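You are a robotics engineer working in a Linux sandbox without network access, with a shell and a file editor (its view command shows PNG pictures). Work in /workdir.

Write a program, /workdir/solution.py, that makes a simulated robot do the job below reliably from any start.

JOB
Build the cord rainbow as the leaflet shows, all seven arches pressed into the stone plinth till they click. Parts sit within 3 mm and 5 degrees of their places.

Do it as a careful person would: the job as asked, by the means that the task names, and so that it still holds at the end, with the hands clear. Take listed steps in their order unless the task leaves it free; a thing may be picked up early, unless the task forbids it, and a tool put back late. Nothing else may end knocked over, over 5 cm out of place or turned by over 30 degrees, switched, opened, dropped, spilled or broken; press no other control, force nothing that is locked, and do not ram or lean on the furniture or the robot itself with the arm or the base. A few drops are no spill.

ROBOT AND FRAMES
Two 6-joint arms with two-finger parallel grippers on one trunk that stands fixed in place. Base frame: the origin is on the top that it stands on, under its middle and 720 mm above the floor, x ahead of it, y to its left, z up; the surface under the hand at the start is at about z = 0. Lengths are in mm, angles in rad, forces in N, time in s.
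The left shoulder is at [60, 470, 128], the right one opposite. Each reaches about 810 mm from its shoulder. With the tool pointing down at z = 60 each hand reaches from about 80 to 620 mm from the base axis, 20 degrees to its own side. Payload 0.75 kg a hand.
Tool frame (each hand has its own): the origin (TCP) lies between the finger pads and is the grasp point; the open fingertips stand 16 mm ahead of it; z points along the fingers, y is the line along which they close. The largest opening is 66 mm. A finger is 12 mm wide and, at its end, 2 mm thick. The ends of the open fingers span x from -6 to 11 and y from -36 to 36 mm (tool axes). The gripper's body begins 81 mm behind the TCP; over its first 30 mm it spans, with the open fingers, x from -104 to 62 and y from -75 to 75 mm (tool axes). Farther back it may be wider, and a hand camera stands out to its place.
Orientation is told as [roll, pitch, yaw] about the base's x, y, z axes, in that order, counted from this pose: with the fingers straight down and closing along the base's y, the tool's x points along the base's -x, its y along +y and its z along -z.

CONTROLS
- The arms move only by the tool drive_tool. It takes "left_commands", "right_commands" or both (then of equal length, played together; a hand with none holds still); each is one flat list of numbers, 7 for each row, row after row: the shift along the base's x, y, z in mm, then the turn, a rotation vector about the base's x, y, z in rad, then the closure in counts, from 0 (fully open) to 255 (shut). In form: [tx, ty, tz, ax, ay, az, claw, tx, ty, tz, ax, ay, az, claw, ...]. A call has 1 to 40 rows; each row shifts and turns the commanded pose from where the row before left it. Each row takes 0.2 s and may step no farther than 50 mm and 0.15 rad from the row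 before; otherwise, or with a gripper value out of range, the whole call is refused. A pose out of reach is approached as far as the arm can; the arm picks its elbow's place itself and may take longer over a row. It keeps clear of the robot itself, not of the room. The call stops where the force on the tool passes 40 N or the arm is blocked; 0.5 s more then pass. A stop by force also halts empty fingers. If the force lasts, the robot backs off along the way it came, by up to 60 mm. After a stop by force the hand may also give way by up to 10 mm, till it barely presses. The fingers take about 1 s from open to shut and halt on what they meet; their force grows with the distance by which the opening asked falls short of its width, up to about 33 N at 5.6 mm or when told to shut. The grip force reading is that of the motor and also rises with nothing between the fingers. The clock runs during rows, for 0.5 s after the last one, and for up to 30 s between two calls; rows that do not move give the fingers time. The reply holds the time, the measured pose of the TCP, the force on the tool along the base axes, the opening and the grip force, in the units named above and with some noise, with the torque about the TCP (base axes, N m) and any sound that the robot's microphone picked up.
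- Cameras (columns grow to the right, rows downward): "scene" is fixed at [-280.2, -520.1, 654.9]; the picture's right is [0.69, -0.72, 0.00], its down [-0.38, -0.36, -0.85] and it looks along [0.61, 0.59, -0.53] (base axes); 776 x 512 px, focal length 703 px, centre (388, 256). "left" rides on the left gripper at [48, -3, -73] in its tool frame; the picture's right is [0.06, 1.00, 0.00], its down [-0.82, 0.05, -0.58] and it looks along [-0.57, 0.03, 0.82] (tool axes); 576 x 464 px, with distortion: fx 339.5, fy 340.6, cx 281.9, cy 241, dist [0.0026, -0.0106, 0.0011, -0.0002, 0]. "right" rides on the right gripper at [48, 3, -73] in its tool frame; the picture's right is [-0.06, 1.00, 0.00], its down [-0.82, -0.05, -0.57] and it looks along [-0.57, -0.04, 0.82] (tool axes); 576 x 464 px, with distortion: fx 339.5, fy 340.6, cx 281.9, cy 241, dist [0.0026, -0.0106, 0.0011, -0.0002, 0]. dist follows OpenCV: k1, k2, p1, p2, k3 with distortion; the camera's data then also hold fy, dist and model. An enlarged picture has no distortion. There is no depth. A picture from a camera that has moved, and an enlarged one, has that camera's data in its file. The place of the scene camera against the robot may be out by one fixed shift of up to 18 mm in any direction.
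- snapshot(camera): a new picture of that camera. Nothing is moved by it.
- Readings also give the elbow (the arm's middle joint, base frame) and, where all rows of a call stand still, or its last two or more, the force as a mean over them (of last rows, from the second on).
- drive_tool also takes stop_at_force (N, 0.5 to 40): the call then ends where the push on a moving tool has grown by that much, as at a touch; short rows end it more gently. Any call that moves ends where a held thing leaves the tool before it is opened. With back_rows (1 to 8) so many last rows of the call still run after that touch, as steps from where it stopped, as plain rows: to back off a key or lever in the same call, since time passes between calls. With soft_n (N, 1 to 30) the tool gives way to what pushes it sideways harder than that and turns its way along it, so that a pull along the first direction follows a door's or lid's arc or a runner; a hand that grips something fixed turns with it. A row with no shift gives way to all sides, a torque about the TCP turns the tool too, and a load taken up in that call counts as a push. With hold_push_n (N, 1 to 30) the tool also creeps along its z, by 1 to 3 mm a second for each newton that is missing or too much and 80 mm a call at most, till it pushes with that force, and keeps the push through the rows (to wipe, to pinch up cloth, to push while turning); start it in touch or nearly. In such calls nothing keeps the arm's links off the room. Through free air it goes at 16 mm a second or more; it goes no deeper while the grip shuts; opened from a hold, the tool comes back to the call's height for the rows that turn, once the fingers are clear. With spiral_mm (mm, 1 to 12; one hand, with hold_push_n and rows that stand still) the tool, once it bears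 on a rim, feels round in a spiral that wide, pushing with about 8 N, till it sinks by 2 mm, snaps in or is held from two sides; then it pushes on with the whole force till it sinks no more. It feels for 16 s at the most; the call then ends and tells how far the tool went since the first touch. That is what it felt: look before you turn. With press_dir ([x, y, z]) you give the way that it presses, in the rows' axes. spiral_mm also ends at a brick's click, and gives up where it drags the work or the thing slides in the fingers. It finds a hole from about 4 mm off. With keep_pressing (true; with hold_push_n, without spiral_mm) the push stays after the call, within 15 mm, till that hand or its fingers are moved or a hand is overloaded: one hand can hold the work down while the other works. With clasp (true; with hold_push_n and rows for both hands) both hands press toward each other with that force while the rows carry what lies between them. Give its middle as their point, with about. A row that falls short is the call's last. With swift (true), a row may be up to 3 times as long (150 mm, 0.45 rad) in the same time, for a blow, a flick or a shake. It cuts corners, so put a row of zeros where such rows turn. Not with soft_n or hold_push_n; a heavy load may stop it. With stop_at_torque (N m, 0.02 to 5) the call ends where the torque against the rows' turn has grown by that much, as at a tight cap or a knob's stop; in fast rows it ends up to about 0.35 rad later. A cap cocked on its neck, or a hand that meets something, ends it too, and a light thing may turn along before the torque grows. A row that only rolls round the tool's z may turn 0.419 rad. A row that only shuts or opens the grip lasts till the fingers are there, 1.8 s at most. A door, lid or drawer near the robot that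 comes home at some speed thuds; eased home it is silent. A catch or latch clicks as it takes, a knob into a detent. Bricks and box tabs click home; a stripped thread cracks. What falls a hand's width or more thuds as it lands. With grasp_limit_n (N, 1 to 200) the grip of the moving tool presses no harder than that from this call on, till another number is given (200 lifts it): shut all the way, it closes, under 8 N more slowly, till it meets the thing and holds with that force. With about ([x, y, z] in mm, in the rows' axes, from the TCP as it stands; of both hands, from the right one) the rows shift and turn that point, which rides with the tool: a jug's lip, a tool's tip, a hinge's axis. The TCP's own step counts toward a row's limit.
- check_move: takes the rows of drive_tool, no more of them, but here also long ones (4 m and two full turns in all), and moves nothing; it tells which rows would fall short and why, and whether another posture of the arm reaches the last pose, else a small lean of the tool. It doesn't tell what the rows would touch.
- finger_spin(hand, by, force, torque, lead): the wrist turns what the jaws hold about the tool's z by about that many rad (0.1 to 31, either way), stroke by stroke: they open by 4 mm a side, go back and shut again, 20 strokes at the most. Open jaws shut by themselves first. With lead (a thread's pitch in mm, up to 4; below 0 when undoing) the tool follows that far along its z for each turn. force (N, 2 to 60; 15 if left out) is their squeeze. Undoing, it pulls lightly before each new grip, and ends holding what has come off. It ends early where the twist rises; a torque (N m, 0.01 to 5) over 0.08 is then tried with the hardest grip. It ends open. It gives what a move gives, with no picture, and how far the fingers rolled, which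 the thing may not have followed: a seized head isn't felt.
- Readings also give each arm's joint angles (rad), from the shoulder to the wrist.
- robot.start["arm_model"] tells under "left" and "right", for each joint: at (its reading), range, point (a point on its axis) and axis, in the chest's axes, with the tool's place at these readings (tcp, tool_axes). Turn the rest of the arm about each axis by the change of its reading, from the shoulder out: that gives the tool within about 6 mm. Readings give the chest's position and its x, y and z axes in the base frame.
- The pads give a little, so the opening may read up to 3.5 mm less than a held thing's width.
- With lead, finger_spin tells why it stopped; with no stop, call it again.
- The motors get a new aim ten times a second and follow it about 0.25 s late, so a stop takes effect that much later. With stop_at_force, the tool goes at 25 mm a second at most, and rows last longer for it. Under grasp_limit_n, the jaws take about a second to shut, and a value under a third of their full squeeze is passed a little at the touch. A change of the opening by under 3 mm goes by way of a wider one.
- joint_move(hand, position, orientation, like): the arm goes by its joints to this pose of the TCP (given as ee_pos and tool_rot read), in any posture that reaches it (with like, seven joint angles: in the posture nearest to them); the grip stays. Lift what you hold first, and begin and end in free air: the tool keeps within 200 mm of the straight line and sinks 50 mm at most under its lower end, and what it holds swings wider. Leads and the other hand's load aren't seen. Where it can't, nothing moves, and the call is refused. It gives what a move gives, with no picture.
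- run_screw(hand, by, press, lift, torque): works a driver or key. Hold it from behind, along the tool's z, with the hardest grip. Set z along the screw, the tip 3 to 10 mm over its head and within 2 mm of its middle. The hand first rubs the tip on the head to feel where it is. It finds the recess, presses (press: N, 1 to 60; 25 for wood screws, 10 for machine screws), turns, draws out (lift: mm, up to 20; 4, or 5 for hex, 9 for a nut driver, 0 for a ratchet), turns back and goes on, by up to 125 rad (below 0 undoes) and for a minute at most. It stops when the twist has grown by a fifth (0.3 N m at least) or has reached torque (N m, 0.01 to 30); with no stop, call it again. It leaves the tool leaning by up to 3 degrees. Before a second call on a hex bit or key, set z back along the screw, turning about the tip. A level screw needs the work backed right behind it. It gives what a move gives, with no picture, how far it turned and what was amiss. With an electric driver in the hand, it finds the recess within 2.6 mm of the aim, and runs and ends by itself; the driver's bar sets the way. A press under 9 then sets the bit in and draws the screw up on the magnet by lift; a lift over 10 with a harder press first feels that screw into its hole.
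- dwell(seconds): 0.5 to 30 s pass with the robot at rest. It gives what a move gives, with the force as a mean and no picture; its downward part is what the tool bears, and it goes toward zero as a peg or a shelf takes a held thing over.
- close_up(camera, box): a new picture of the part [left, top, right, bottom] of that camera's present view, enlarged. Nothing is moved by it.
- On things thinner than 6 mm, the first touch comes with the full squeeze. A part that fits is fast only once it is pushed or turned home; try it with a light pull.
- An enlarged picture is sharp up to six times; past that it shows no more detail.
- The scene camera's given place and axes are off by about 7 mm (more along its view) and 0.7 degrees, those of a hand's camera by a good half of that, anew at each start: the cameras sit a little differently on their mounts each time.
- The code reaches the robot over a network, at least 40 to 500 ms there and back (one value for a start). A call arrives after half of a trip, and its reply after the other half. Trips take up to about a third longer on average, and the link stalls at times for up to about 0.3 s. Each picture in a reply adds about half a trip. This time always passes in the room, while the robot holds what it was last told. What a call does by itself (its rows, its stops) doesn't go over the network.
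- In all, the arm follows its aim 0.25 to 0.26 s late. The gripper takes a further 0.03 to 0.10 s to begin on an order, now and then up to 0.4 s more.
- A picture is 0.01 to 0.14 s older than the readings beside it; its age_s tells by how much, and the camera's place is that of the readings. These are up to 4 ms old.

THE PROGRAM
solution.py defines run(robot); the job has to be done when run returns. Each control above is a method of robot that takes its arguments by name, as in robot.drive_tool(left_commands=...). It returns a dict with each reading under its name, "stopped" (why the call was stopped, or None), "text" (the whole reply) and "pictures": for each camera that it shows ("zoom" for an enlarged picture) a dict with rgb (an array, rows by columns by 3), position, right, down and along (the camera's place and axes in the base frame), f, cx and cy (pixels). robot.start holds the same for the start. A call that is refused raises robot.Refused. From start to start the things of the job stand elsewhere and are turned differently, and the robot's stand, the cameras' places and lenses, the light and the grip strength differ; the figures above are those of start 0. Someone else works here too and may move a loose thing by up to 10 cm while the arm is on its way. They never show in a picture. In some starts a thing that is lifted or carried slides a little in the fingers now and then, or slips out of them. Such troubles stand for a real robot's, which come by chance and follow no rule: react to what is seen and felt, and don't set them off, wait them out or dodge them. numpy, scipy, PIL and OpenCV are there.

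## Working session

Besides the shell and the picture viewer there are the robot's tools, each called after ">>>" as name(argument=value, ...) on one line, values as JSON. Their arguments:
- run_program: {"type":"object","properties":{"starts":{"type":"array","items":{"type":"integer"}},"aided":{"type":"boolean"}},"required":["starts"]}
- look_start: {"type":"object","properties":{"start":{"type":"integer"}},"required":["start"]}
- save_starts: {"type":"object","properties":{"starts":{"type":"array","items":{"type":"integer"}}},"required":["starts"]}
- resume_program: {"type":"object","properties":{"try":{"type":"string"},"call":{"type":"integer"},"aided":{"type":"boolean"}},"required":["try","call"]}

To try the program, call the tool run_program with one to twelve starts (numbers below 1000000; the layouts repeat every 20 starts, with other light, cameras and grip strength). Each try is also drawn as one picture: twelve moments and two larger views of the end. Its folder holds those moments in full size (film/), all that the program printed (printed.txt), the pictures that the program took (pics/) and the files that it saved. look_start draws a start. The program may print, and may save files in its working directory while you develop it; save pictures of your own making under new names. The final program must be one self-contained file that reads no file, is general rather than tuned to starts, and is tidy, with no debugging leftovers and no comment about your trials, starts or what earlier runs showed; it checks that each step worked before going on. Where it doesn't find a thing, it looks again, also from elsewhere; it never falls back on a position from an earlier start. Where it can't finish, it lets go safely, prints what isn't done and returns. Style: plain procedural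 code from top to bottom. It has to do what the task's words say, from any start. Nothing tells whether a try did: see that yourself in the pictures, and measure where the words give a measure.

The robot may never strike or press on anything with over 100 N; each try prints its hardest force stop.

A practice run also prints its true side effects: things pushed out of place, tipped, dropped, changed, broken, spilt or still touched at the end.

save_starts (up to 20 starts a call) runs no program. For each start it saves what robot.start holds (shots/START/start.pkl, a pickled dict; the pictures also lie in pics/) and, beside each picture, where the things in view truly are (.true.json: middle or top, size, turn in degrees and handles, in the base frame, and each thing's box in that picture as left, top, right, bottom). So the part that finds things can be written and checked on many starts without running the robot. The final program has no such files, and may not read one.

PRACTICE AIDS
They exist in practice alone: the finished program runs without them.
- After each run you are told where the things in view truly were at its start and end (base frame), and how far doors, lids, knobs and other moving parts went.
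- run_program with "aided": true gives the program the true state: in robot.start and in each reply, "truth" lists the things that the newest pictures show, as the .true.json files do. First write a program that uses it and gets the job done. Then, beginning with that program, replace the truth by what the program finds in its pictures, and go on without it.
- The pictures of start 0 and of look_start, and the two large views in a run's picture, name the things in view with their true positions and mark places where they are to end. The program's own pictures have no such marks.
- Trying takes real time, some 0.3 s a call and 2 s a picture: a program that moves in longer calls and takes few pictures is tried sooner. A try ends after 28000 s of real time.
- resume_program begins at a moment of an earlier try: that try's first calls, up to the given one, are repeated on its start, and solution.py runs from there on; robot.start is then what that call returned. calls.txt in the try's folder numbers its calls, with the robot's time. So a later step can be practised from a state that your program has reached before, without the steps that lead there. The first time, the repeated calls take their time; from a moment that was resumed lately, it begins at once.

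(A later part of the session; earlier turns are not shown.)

View /workdir/runs/031_start155/film.png

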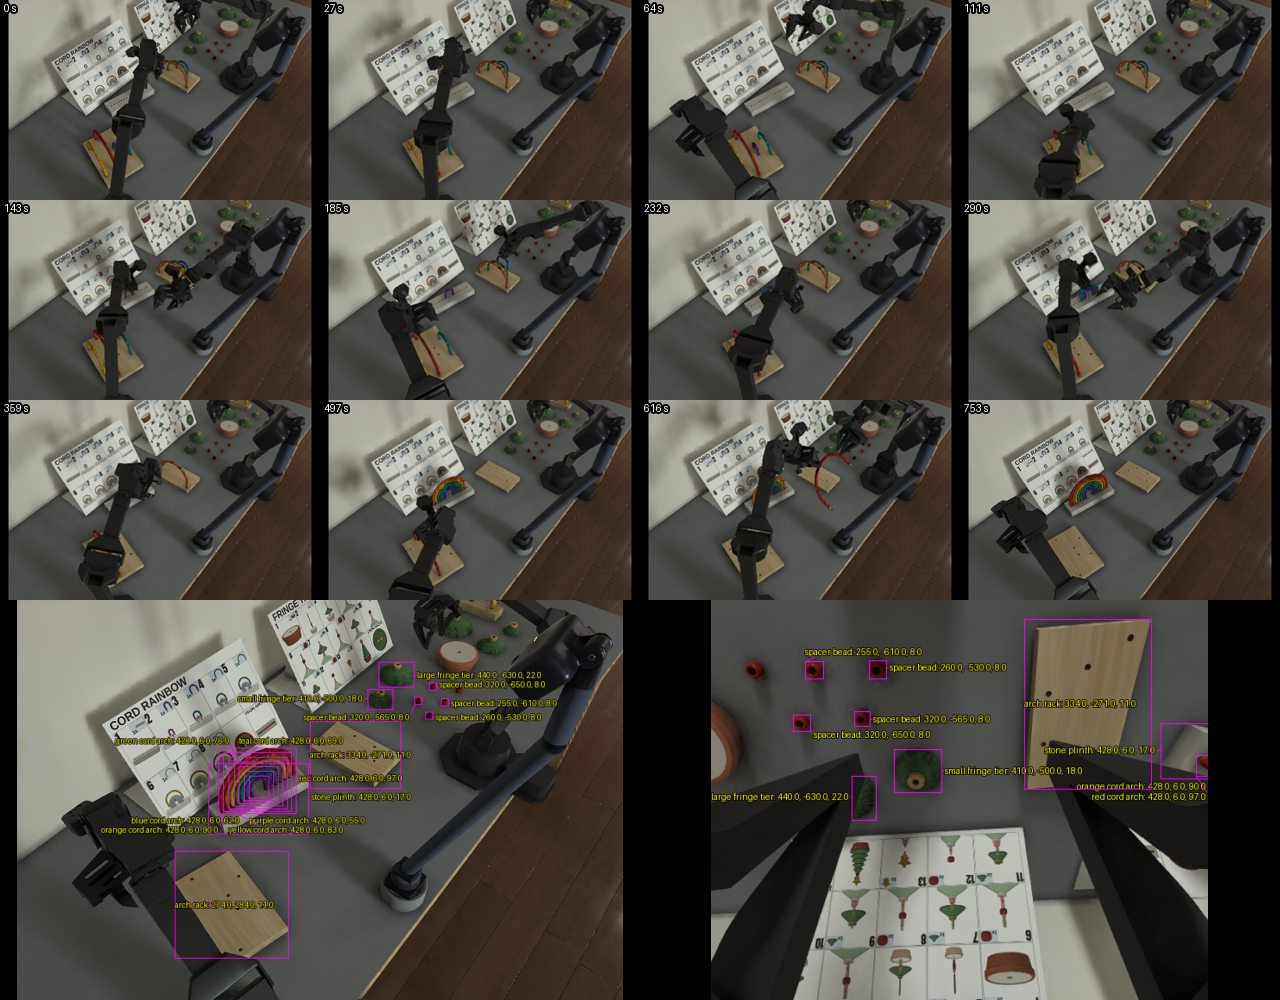

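```bash
cd /workdir; for d in runs/030_* runs/031_*; do echo "$d: $(cat $d/printed.txt | tr '\n' '|')"; done; grep -n "turned in the fingers" solution.py; ls runs/031_start155/pics | grep png | tail -75 | tr '\n' ' '; sed -n 1385,1636p solution.py
```

```text
runs/030_start140: 
runs/030_start141: 
runs/030_start142: 
runs/030_start143: 
runs/030_start144: 
runs/030_start145: 
runs/030_start146: 
runs/030_start147: 
runs/030_start148: 
runs/030_start149: Going on after a trouble: the purple arch was missed.|
runs/031_start150: 
runs/031_start151: 
runs/031_start152: 
runs/031_start153: 
runs/031_start154: 
runs/031_start155: Going on after a trouble: the red arch has turned in the fingers.|
runs/031_start156: 
runs/031_start157: 
runs/031_start158: 
runs/031_start159: 
runs/031_start160: 
runs/031_start161: 
1480:            raise Trouble(f'the {NAMES[k]} arch has turned in the fingers')
105_left.png 107_zoom.png 110_zoom.png 111_right.png 114_zoom.png 131_zoom.png 135_left.png 138_left.png 144_left.png 152_right.png 154_zoom.png 156_zoom.png 157_left.png 162_zoom.png 170_zoom.png 173_right.png 177_right.png 179_right.png 186_left.png 189_zoom.png 191_zoom.png 192_right.png 196_zoom.png 204_zoom.png 208_left.png 211_left.png 213_left.png 221_right.png 224_zoom.png 227_zoom.png 228_left.png 231_zoom.png 238_zoom.png 242_right.png 245_right.png 247_right.png 255_left.png 257_zoom.png 259_zoom.png 260_right.png 264_zoom.png 273_zoom.png 276_left.png 279_left.png 282_left.png 289_right.png 291_zoom.png 294_zoom.png 295_left.png 300_zoom.png 305_zoom.png 307_zoom.png 308_left.png 313_right.png 315_right.png 317_right.png 319_right.png 324_right.png 326_right.png 330_right.png 337_right.png 349_left.png 352_left.png 356_left.png 358_left.png 368_right.png 371_zoom.png 373_zoom.png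 374_left.png 377_zoom.png 390_zoom.png 392_zoom.png 393_left.png 396_zoom.png 407_zoom.png     park(giver)


# ---------------------------------------------------------------- seating an arch

def over_seat(k, height):
    """The tool's pose that has the held arch this high above its seat."""
    return shift(z=height) @ seat_pose(k) @ inverse(w.arch @ nudge(w.x[ARCH]))


def pins_off(k):
    """How far the worse pin is beside its hole, and the heights of both over the plinth."""
    tips = place(inverse(plinth_pose()) @ arch_pose(), pin_tips(k))
    return length((tips - pin_tips(k))[:, :2]).max(), tips[:, 2]


def pins_are_in(k, depth):
    off, heights = pins_off(k)
    return off < 2.5 and heights.max() < -depth


def watch(hand, k, unlike=()):
    """Sends the free hand to where it sees the plinth and the arch over it."""
    points = [plinth_points()[::2]] + [arch_points(k, shift(z=z) @ seat_pose(k)) for z in (PIN, HOVER[k])]
    coming = [arm_balls(hand, joints(hand, over_seat(k, z)), 12) for z in (0, HOVER[k])]
    look_from(OTHER[hand], np.vstack(points), (300, 480), (.4, .9), unlike, plinth_pose(), np.vstack(coming))


def check_plinth(hand):
    picture = take(hand)
    if track(picture, plinth_parts()) and not spot_plinth(picture):
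        find_plinth([hand])


def check_held(hand, k):
    """Measures the held arch against the plinth. Returns whether both were as they were thought to be."""
    loosen(ARCH, [.3] * 3 + [.004] * 3)
    picture = take(OTHER[hand], np.vstack([plinth_points(), arch_points(k, arch_pose())]))
    if not track(picture, plinth_parts() + ['arch']):
        return True
    if track(picture, plinth_parts()):
        check_plinth(OTHER[hand])
    else:
        measure_arch(picture)
    return False


def measure_held(hand, k):
    """Measures the held arch from two sides, and from the hand that holds it."""
    agreeing = 0
    for _ in range(6):
        agreeing = agreeing + 1 if check_held(hand, k) else 0
        if agreeing == 2:
            track(take(hand), ['near arch'])
            return
        watch(hand, k, [tool_pose(OTHER[hand])[:3, 3]])
    raise Trouble(f'the held {NAMES[k]} arch could not be measured')


def lower_pins(hand, k):
    """Steers the pins into their holes from just above. Returns whether both went in."""
    for number in range(10):
        off, heights = pins_off(k)
        if heights.min() < 3.5 and off < .6 + .06 * number or pins_are_in(k, 2.5):
            break
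        straight(hand, over_seat(k, PIN + max(heights.mean() - 3, min(heights.mean(), 2))), 2)
    for depth in (3, 5, 7):
        straight(hand, over_seat(k, PIN - depth), 1.5, learn=False)
        off, heights = pins_off(k)
        if off > 2.5 or heights.max() < -2.5 or heights.max() > 1.5 and bears(hand):
            break
    return pins_are_in(k, 2.5)


def press(hand, seated, clicks):
    """Pushes the tool down past the pose `seated`, harder each time, till the count of arches
    clicked in has come up to `clicks`. Returns whether it has."""
    aside = np.zeros(2)
    for depth in (3, 7, 12, 17):
        straight(hand, shift(*aside, -depth) @ seated, 3, learn=False)
        drift = tool_pose(hand)[:3, 3] - seated[:3, 3]
        if w.clicks >= clicks or drift[2] < -3 or length(w.force[hand]) > FIRM:
            break
        aside -= drift[:2] / 2
    return w.clicks >= clicks


def insert(hand, k):
    """Brings the held arch into its holes and presses it down."""
    watch(hand, k)
    check_plinth(OTHER[hand])
    go(hand, joints(hand, over_seat(k, HOVER[k])))
    measure_held(hand, k)
    for _ in range(5):
        if not fit_to_seat(k):
            raise Trouble(f'the {NAMES[k]} arch has turned in the fingers')
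        settle(hand, over_seat(k, max(pins_off(k)[1].mean(), 8) + PIN), 2, 3)
        straight(hand, over_seat(k, PIN + 8))
        if check_held(hand, k):
            clicks = w.clicks + 1
            if lower_pins(hand, k):
                if press(hand, over_seat(k, 0), clicks) or check_held(hand, k) and pins_are_in(k, 8):
                    return
            straight(hand, over_seat(k, PIN + 10), 3)
        measure_held(hand, k)
    raise Trouble(f'the pins of the {NAMES[k]} arch did not go in')


def let_go(hand, width):
    """Opens while still pressing, since the slightest pull undoes the catch."""
    w.loose[w.k], w.holder = arch_pose(), None
    open_to(hand, width)
    back_off(hand)


def height_over_seat(hand, k):
    """How far the higher leg of arch k stands over its seat; infinite if it isn't seen in its holes."""
    points, eyes = np.vstack([plinth_points(), arch_points(k, seat_pose(k))]), []
    for _ in range(3):
        w.arch = seat_pose(k)
        forget(ARCH, [.3, .3, 4, .008, .03, .005])
        if not track(take(hand, points), ['plinth', 'arch']):
            return pins_off(k)[1].max() + PIN
        eyes.append(tool_pose(hand)[:3, 3])
        look_from(hand, points, (280, 450), (.4, .9), eyes, plinth_pose())
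        check_plinth(hand)
    return np.inf


def check_seated(hand, k):
    """Makes sure that the arch just let go stands low in its holes."""
    if height_over_seat(OTHER[hand], k) > (2 if w.clicks > k else 5):
        lose(k, 'is not in its seat')
    del w.loose[k]
    w.seated = k + 1


def press_home():
    """If a click is missing, presses the seated arches again. To get at one, the fingers reach down
    on both sides of the larger ones and slide along them with a light grip."""
    hand, tools = plan_pressing()
    if w.clicks >= w.seated or hand is None:
        return
    above = shift(z=40) @ tools[0]
    park(OTHER[hand])
    open_to(hand, CLEAR_WIDTH)
    go(hand, joints(hand, above))
    settle(hand, above, 1.5)
    for tool in 2 * [*tools, *tools[-2::-1]]:
        if w.clicks < w.seated:
            settle(hand, tool, 1)
            open_to(hand, 2 * CORD - 2)
            press(hand, tool, w.seated)
            open_to(hand, CLEAR_WIDTH)
    straight(hand, above)
    back_off(hand)


# ---------------------------------------------------------------- the job

def survey():
    """Finds the plinth, calibrates both arms on it and finds the arches."""
    park('right')
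    find_plinth(HANDS)
    w.plinth = plinth_pose()
    forget(slice(0, 48), np.r_[ARM_DOUBT, ARM_DOUBT, 25 * STANDING])  # one glimpse is not to be built on
    find_arches(range(7), calibrate('left') + calibrate('right'))


def build():
    """Seats the next arch, from wherever it is now."""
    k = w.k = w.seated
    if w.holder:
        find_held(k)
    else:
        pick(k)
    for _ in range(3):
        if not fit_to_seat(k):
            hand_over(k)
    hand = w.holder
    insert(hand, k)
    let_go(hand, CLEAR_WIDTH)
    check_seated(hand, k)


def free_hands():
    """Opens and draws back each empty hand that a trouble has left close to something."""
    for hand in HANDS:
        if hand != w.holder and clearance(hand, true_joints(hand), obstacles(hand), 0)[0] < MARGIN / 2:
            open_to(hand, max(w.width[hand], PICK_WIDTH))
            back_off(hand)


def keep_at(step, attempts):
    """Does a step; after a trouble, it begins again from the state that this has left."""
    for attempt in range(attempts):
        try:
            if attempt:
                free_hands()
            return step()
        except Trouble as trouble:
            if attempt == attempts - 1:
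                raise
            print(f'Going on after a trouble: {trouble}.')


def put_back(hand, k):
    """Lowers a held arch onto the rack that it came from and lets it go there."""
    upright = w.slots[k] @ shift(z=HEIGHTS[k]) @ turn('z', np.array([0, np.pi]))
    tools = upright @ inverse(w.arch @ nudge(w.x[ARCH]))
    tool = tools[strain(hand, tools).argmin()]
    go(hand, joints(hand, clear_of(hand, tool, (0, 0, 1), 35)))
    settle(hand, shift(z=PIN + 4) @ tool, 1)
    straight(hand, shift(z=PIN - 8) @ tool, 2, learn=False)
    let_go(hand, PICK_WIDTH)


def set_up(robot):
    start = robot.start
    w.robot, w.lens, w.random = robot, start['pictures'], np.random.default_rng(1)
    chest = np.array(start['chest position'])
    w.shoulder = {hand: chest + start['arm_model'][hand]['point'][1] for hand in HANDS}
    w.mount = {hand: inverse(read_pose(start, hand)) @ stated_pose(w.lens[hand]) for hand in HANDS}
    w.q, w.width, w.force, w.posture, w.clicks = {}, {}, {}, {}, 0
    note(start)
    w.aim, w.play, w.claw = dict(w.q), dict.fromkeys(HANDS, np.zeros((2, 6))), dict.fromkeys(HANDS, 0)
    w.balance = dict.fromkeys(HANDS, np.ones(3))
    w.x, w.cov = np.zeros(60), np.diag(np.square(2 * ARM_DOUBT + [1] * 18))
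    w.plinth, w.arch, w.holder, w.k, w.seated = None, np.eye(4), None, 0, 0
    w.loose, w.slots, w.lost, w.tried = {}, {}, None, []


def run(robot):
    set_up(robot)
    try:
        for hand in HANDS:
            anchor(hand)
        keep_at(survey, 4)
        for _ in NAMES:
            keep_at(build, 12)
            keep_at(press_home, 3)
        if w.clicks < len(NAMES):
            print(f'All arches stand in their holes, but only {w.clicks} were heard to click in.')
    except Trouble as trouble:
        print(f'Not done: {trouble}. Not seated: {", ".join(NAMES[w.seated:])}.')
    for hand in HANDS:
        try:
            if w.holder == hand:
                put_back(hand, w.k)
            park(hand)
        except Trouble as trouble:
            print(f'The {hand} hand stays where it is: {trouble}.')
```

```bash
cd /workdir; python3 -c "
from PIL import Image, ImageDraw
d='runs/031_start155/pics/'
fs=['279_left.png','282_left.png','289_right.png','291_zoom.png','294_zoom.png','295_left.png','300_zoom.png','305_zoom.png','307_zoom.png','308_left.png','313_right.png','315_right.png']
W,H=432,348
im=Image.new('RGB',(W*4,H*3))
for i,f in enumerate(fs):
    p=Image.open(d+f).convert('RGB'); p.thumbnail((W,H)); ImageDraw.Draw(p).text((4,4),f,fill='yellow'); im.paste(p,((i%4)*W,(i//4)*H))
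im.save('/tmp/m155.png')"
```

```text
(no output)
```

View /tmp/m155.png

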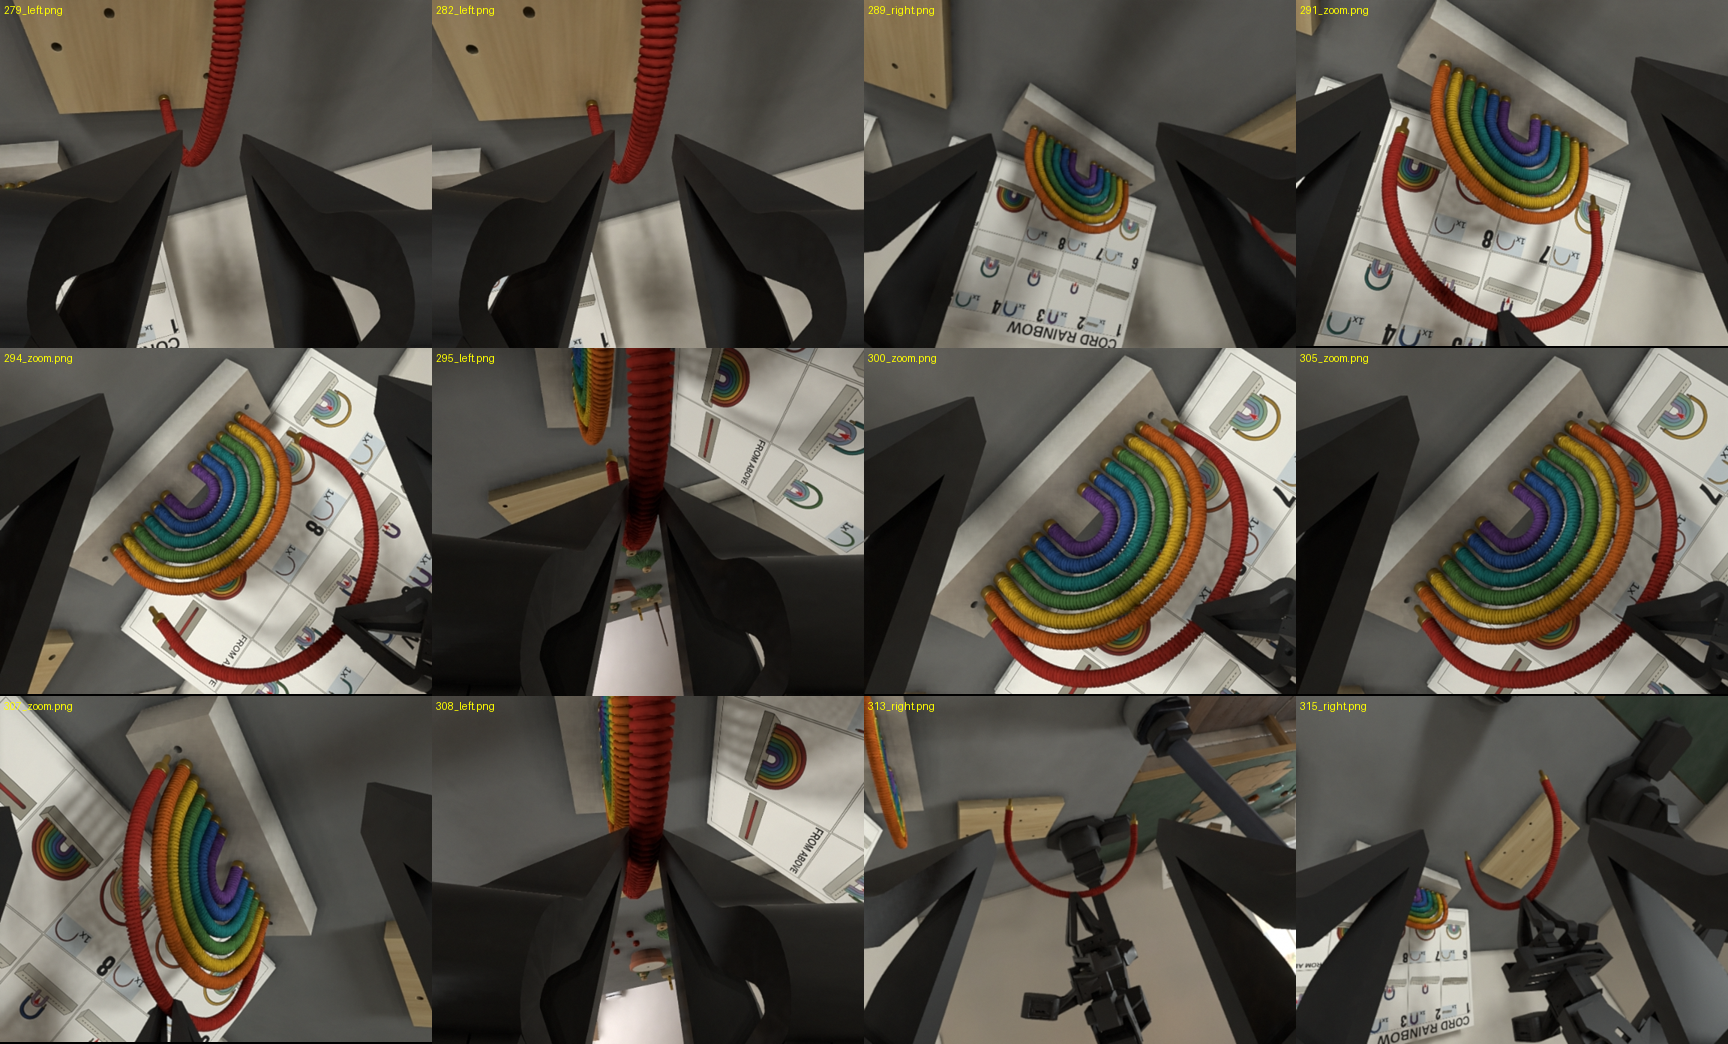

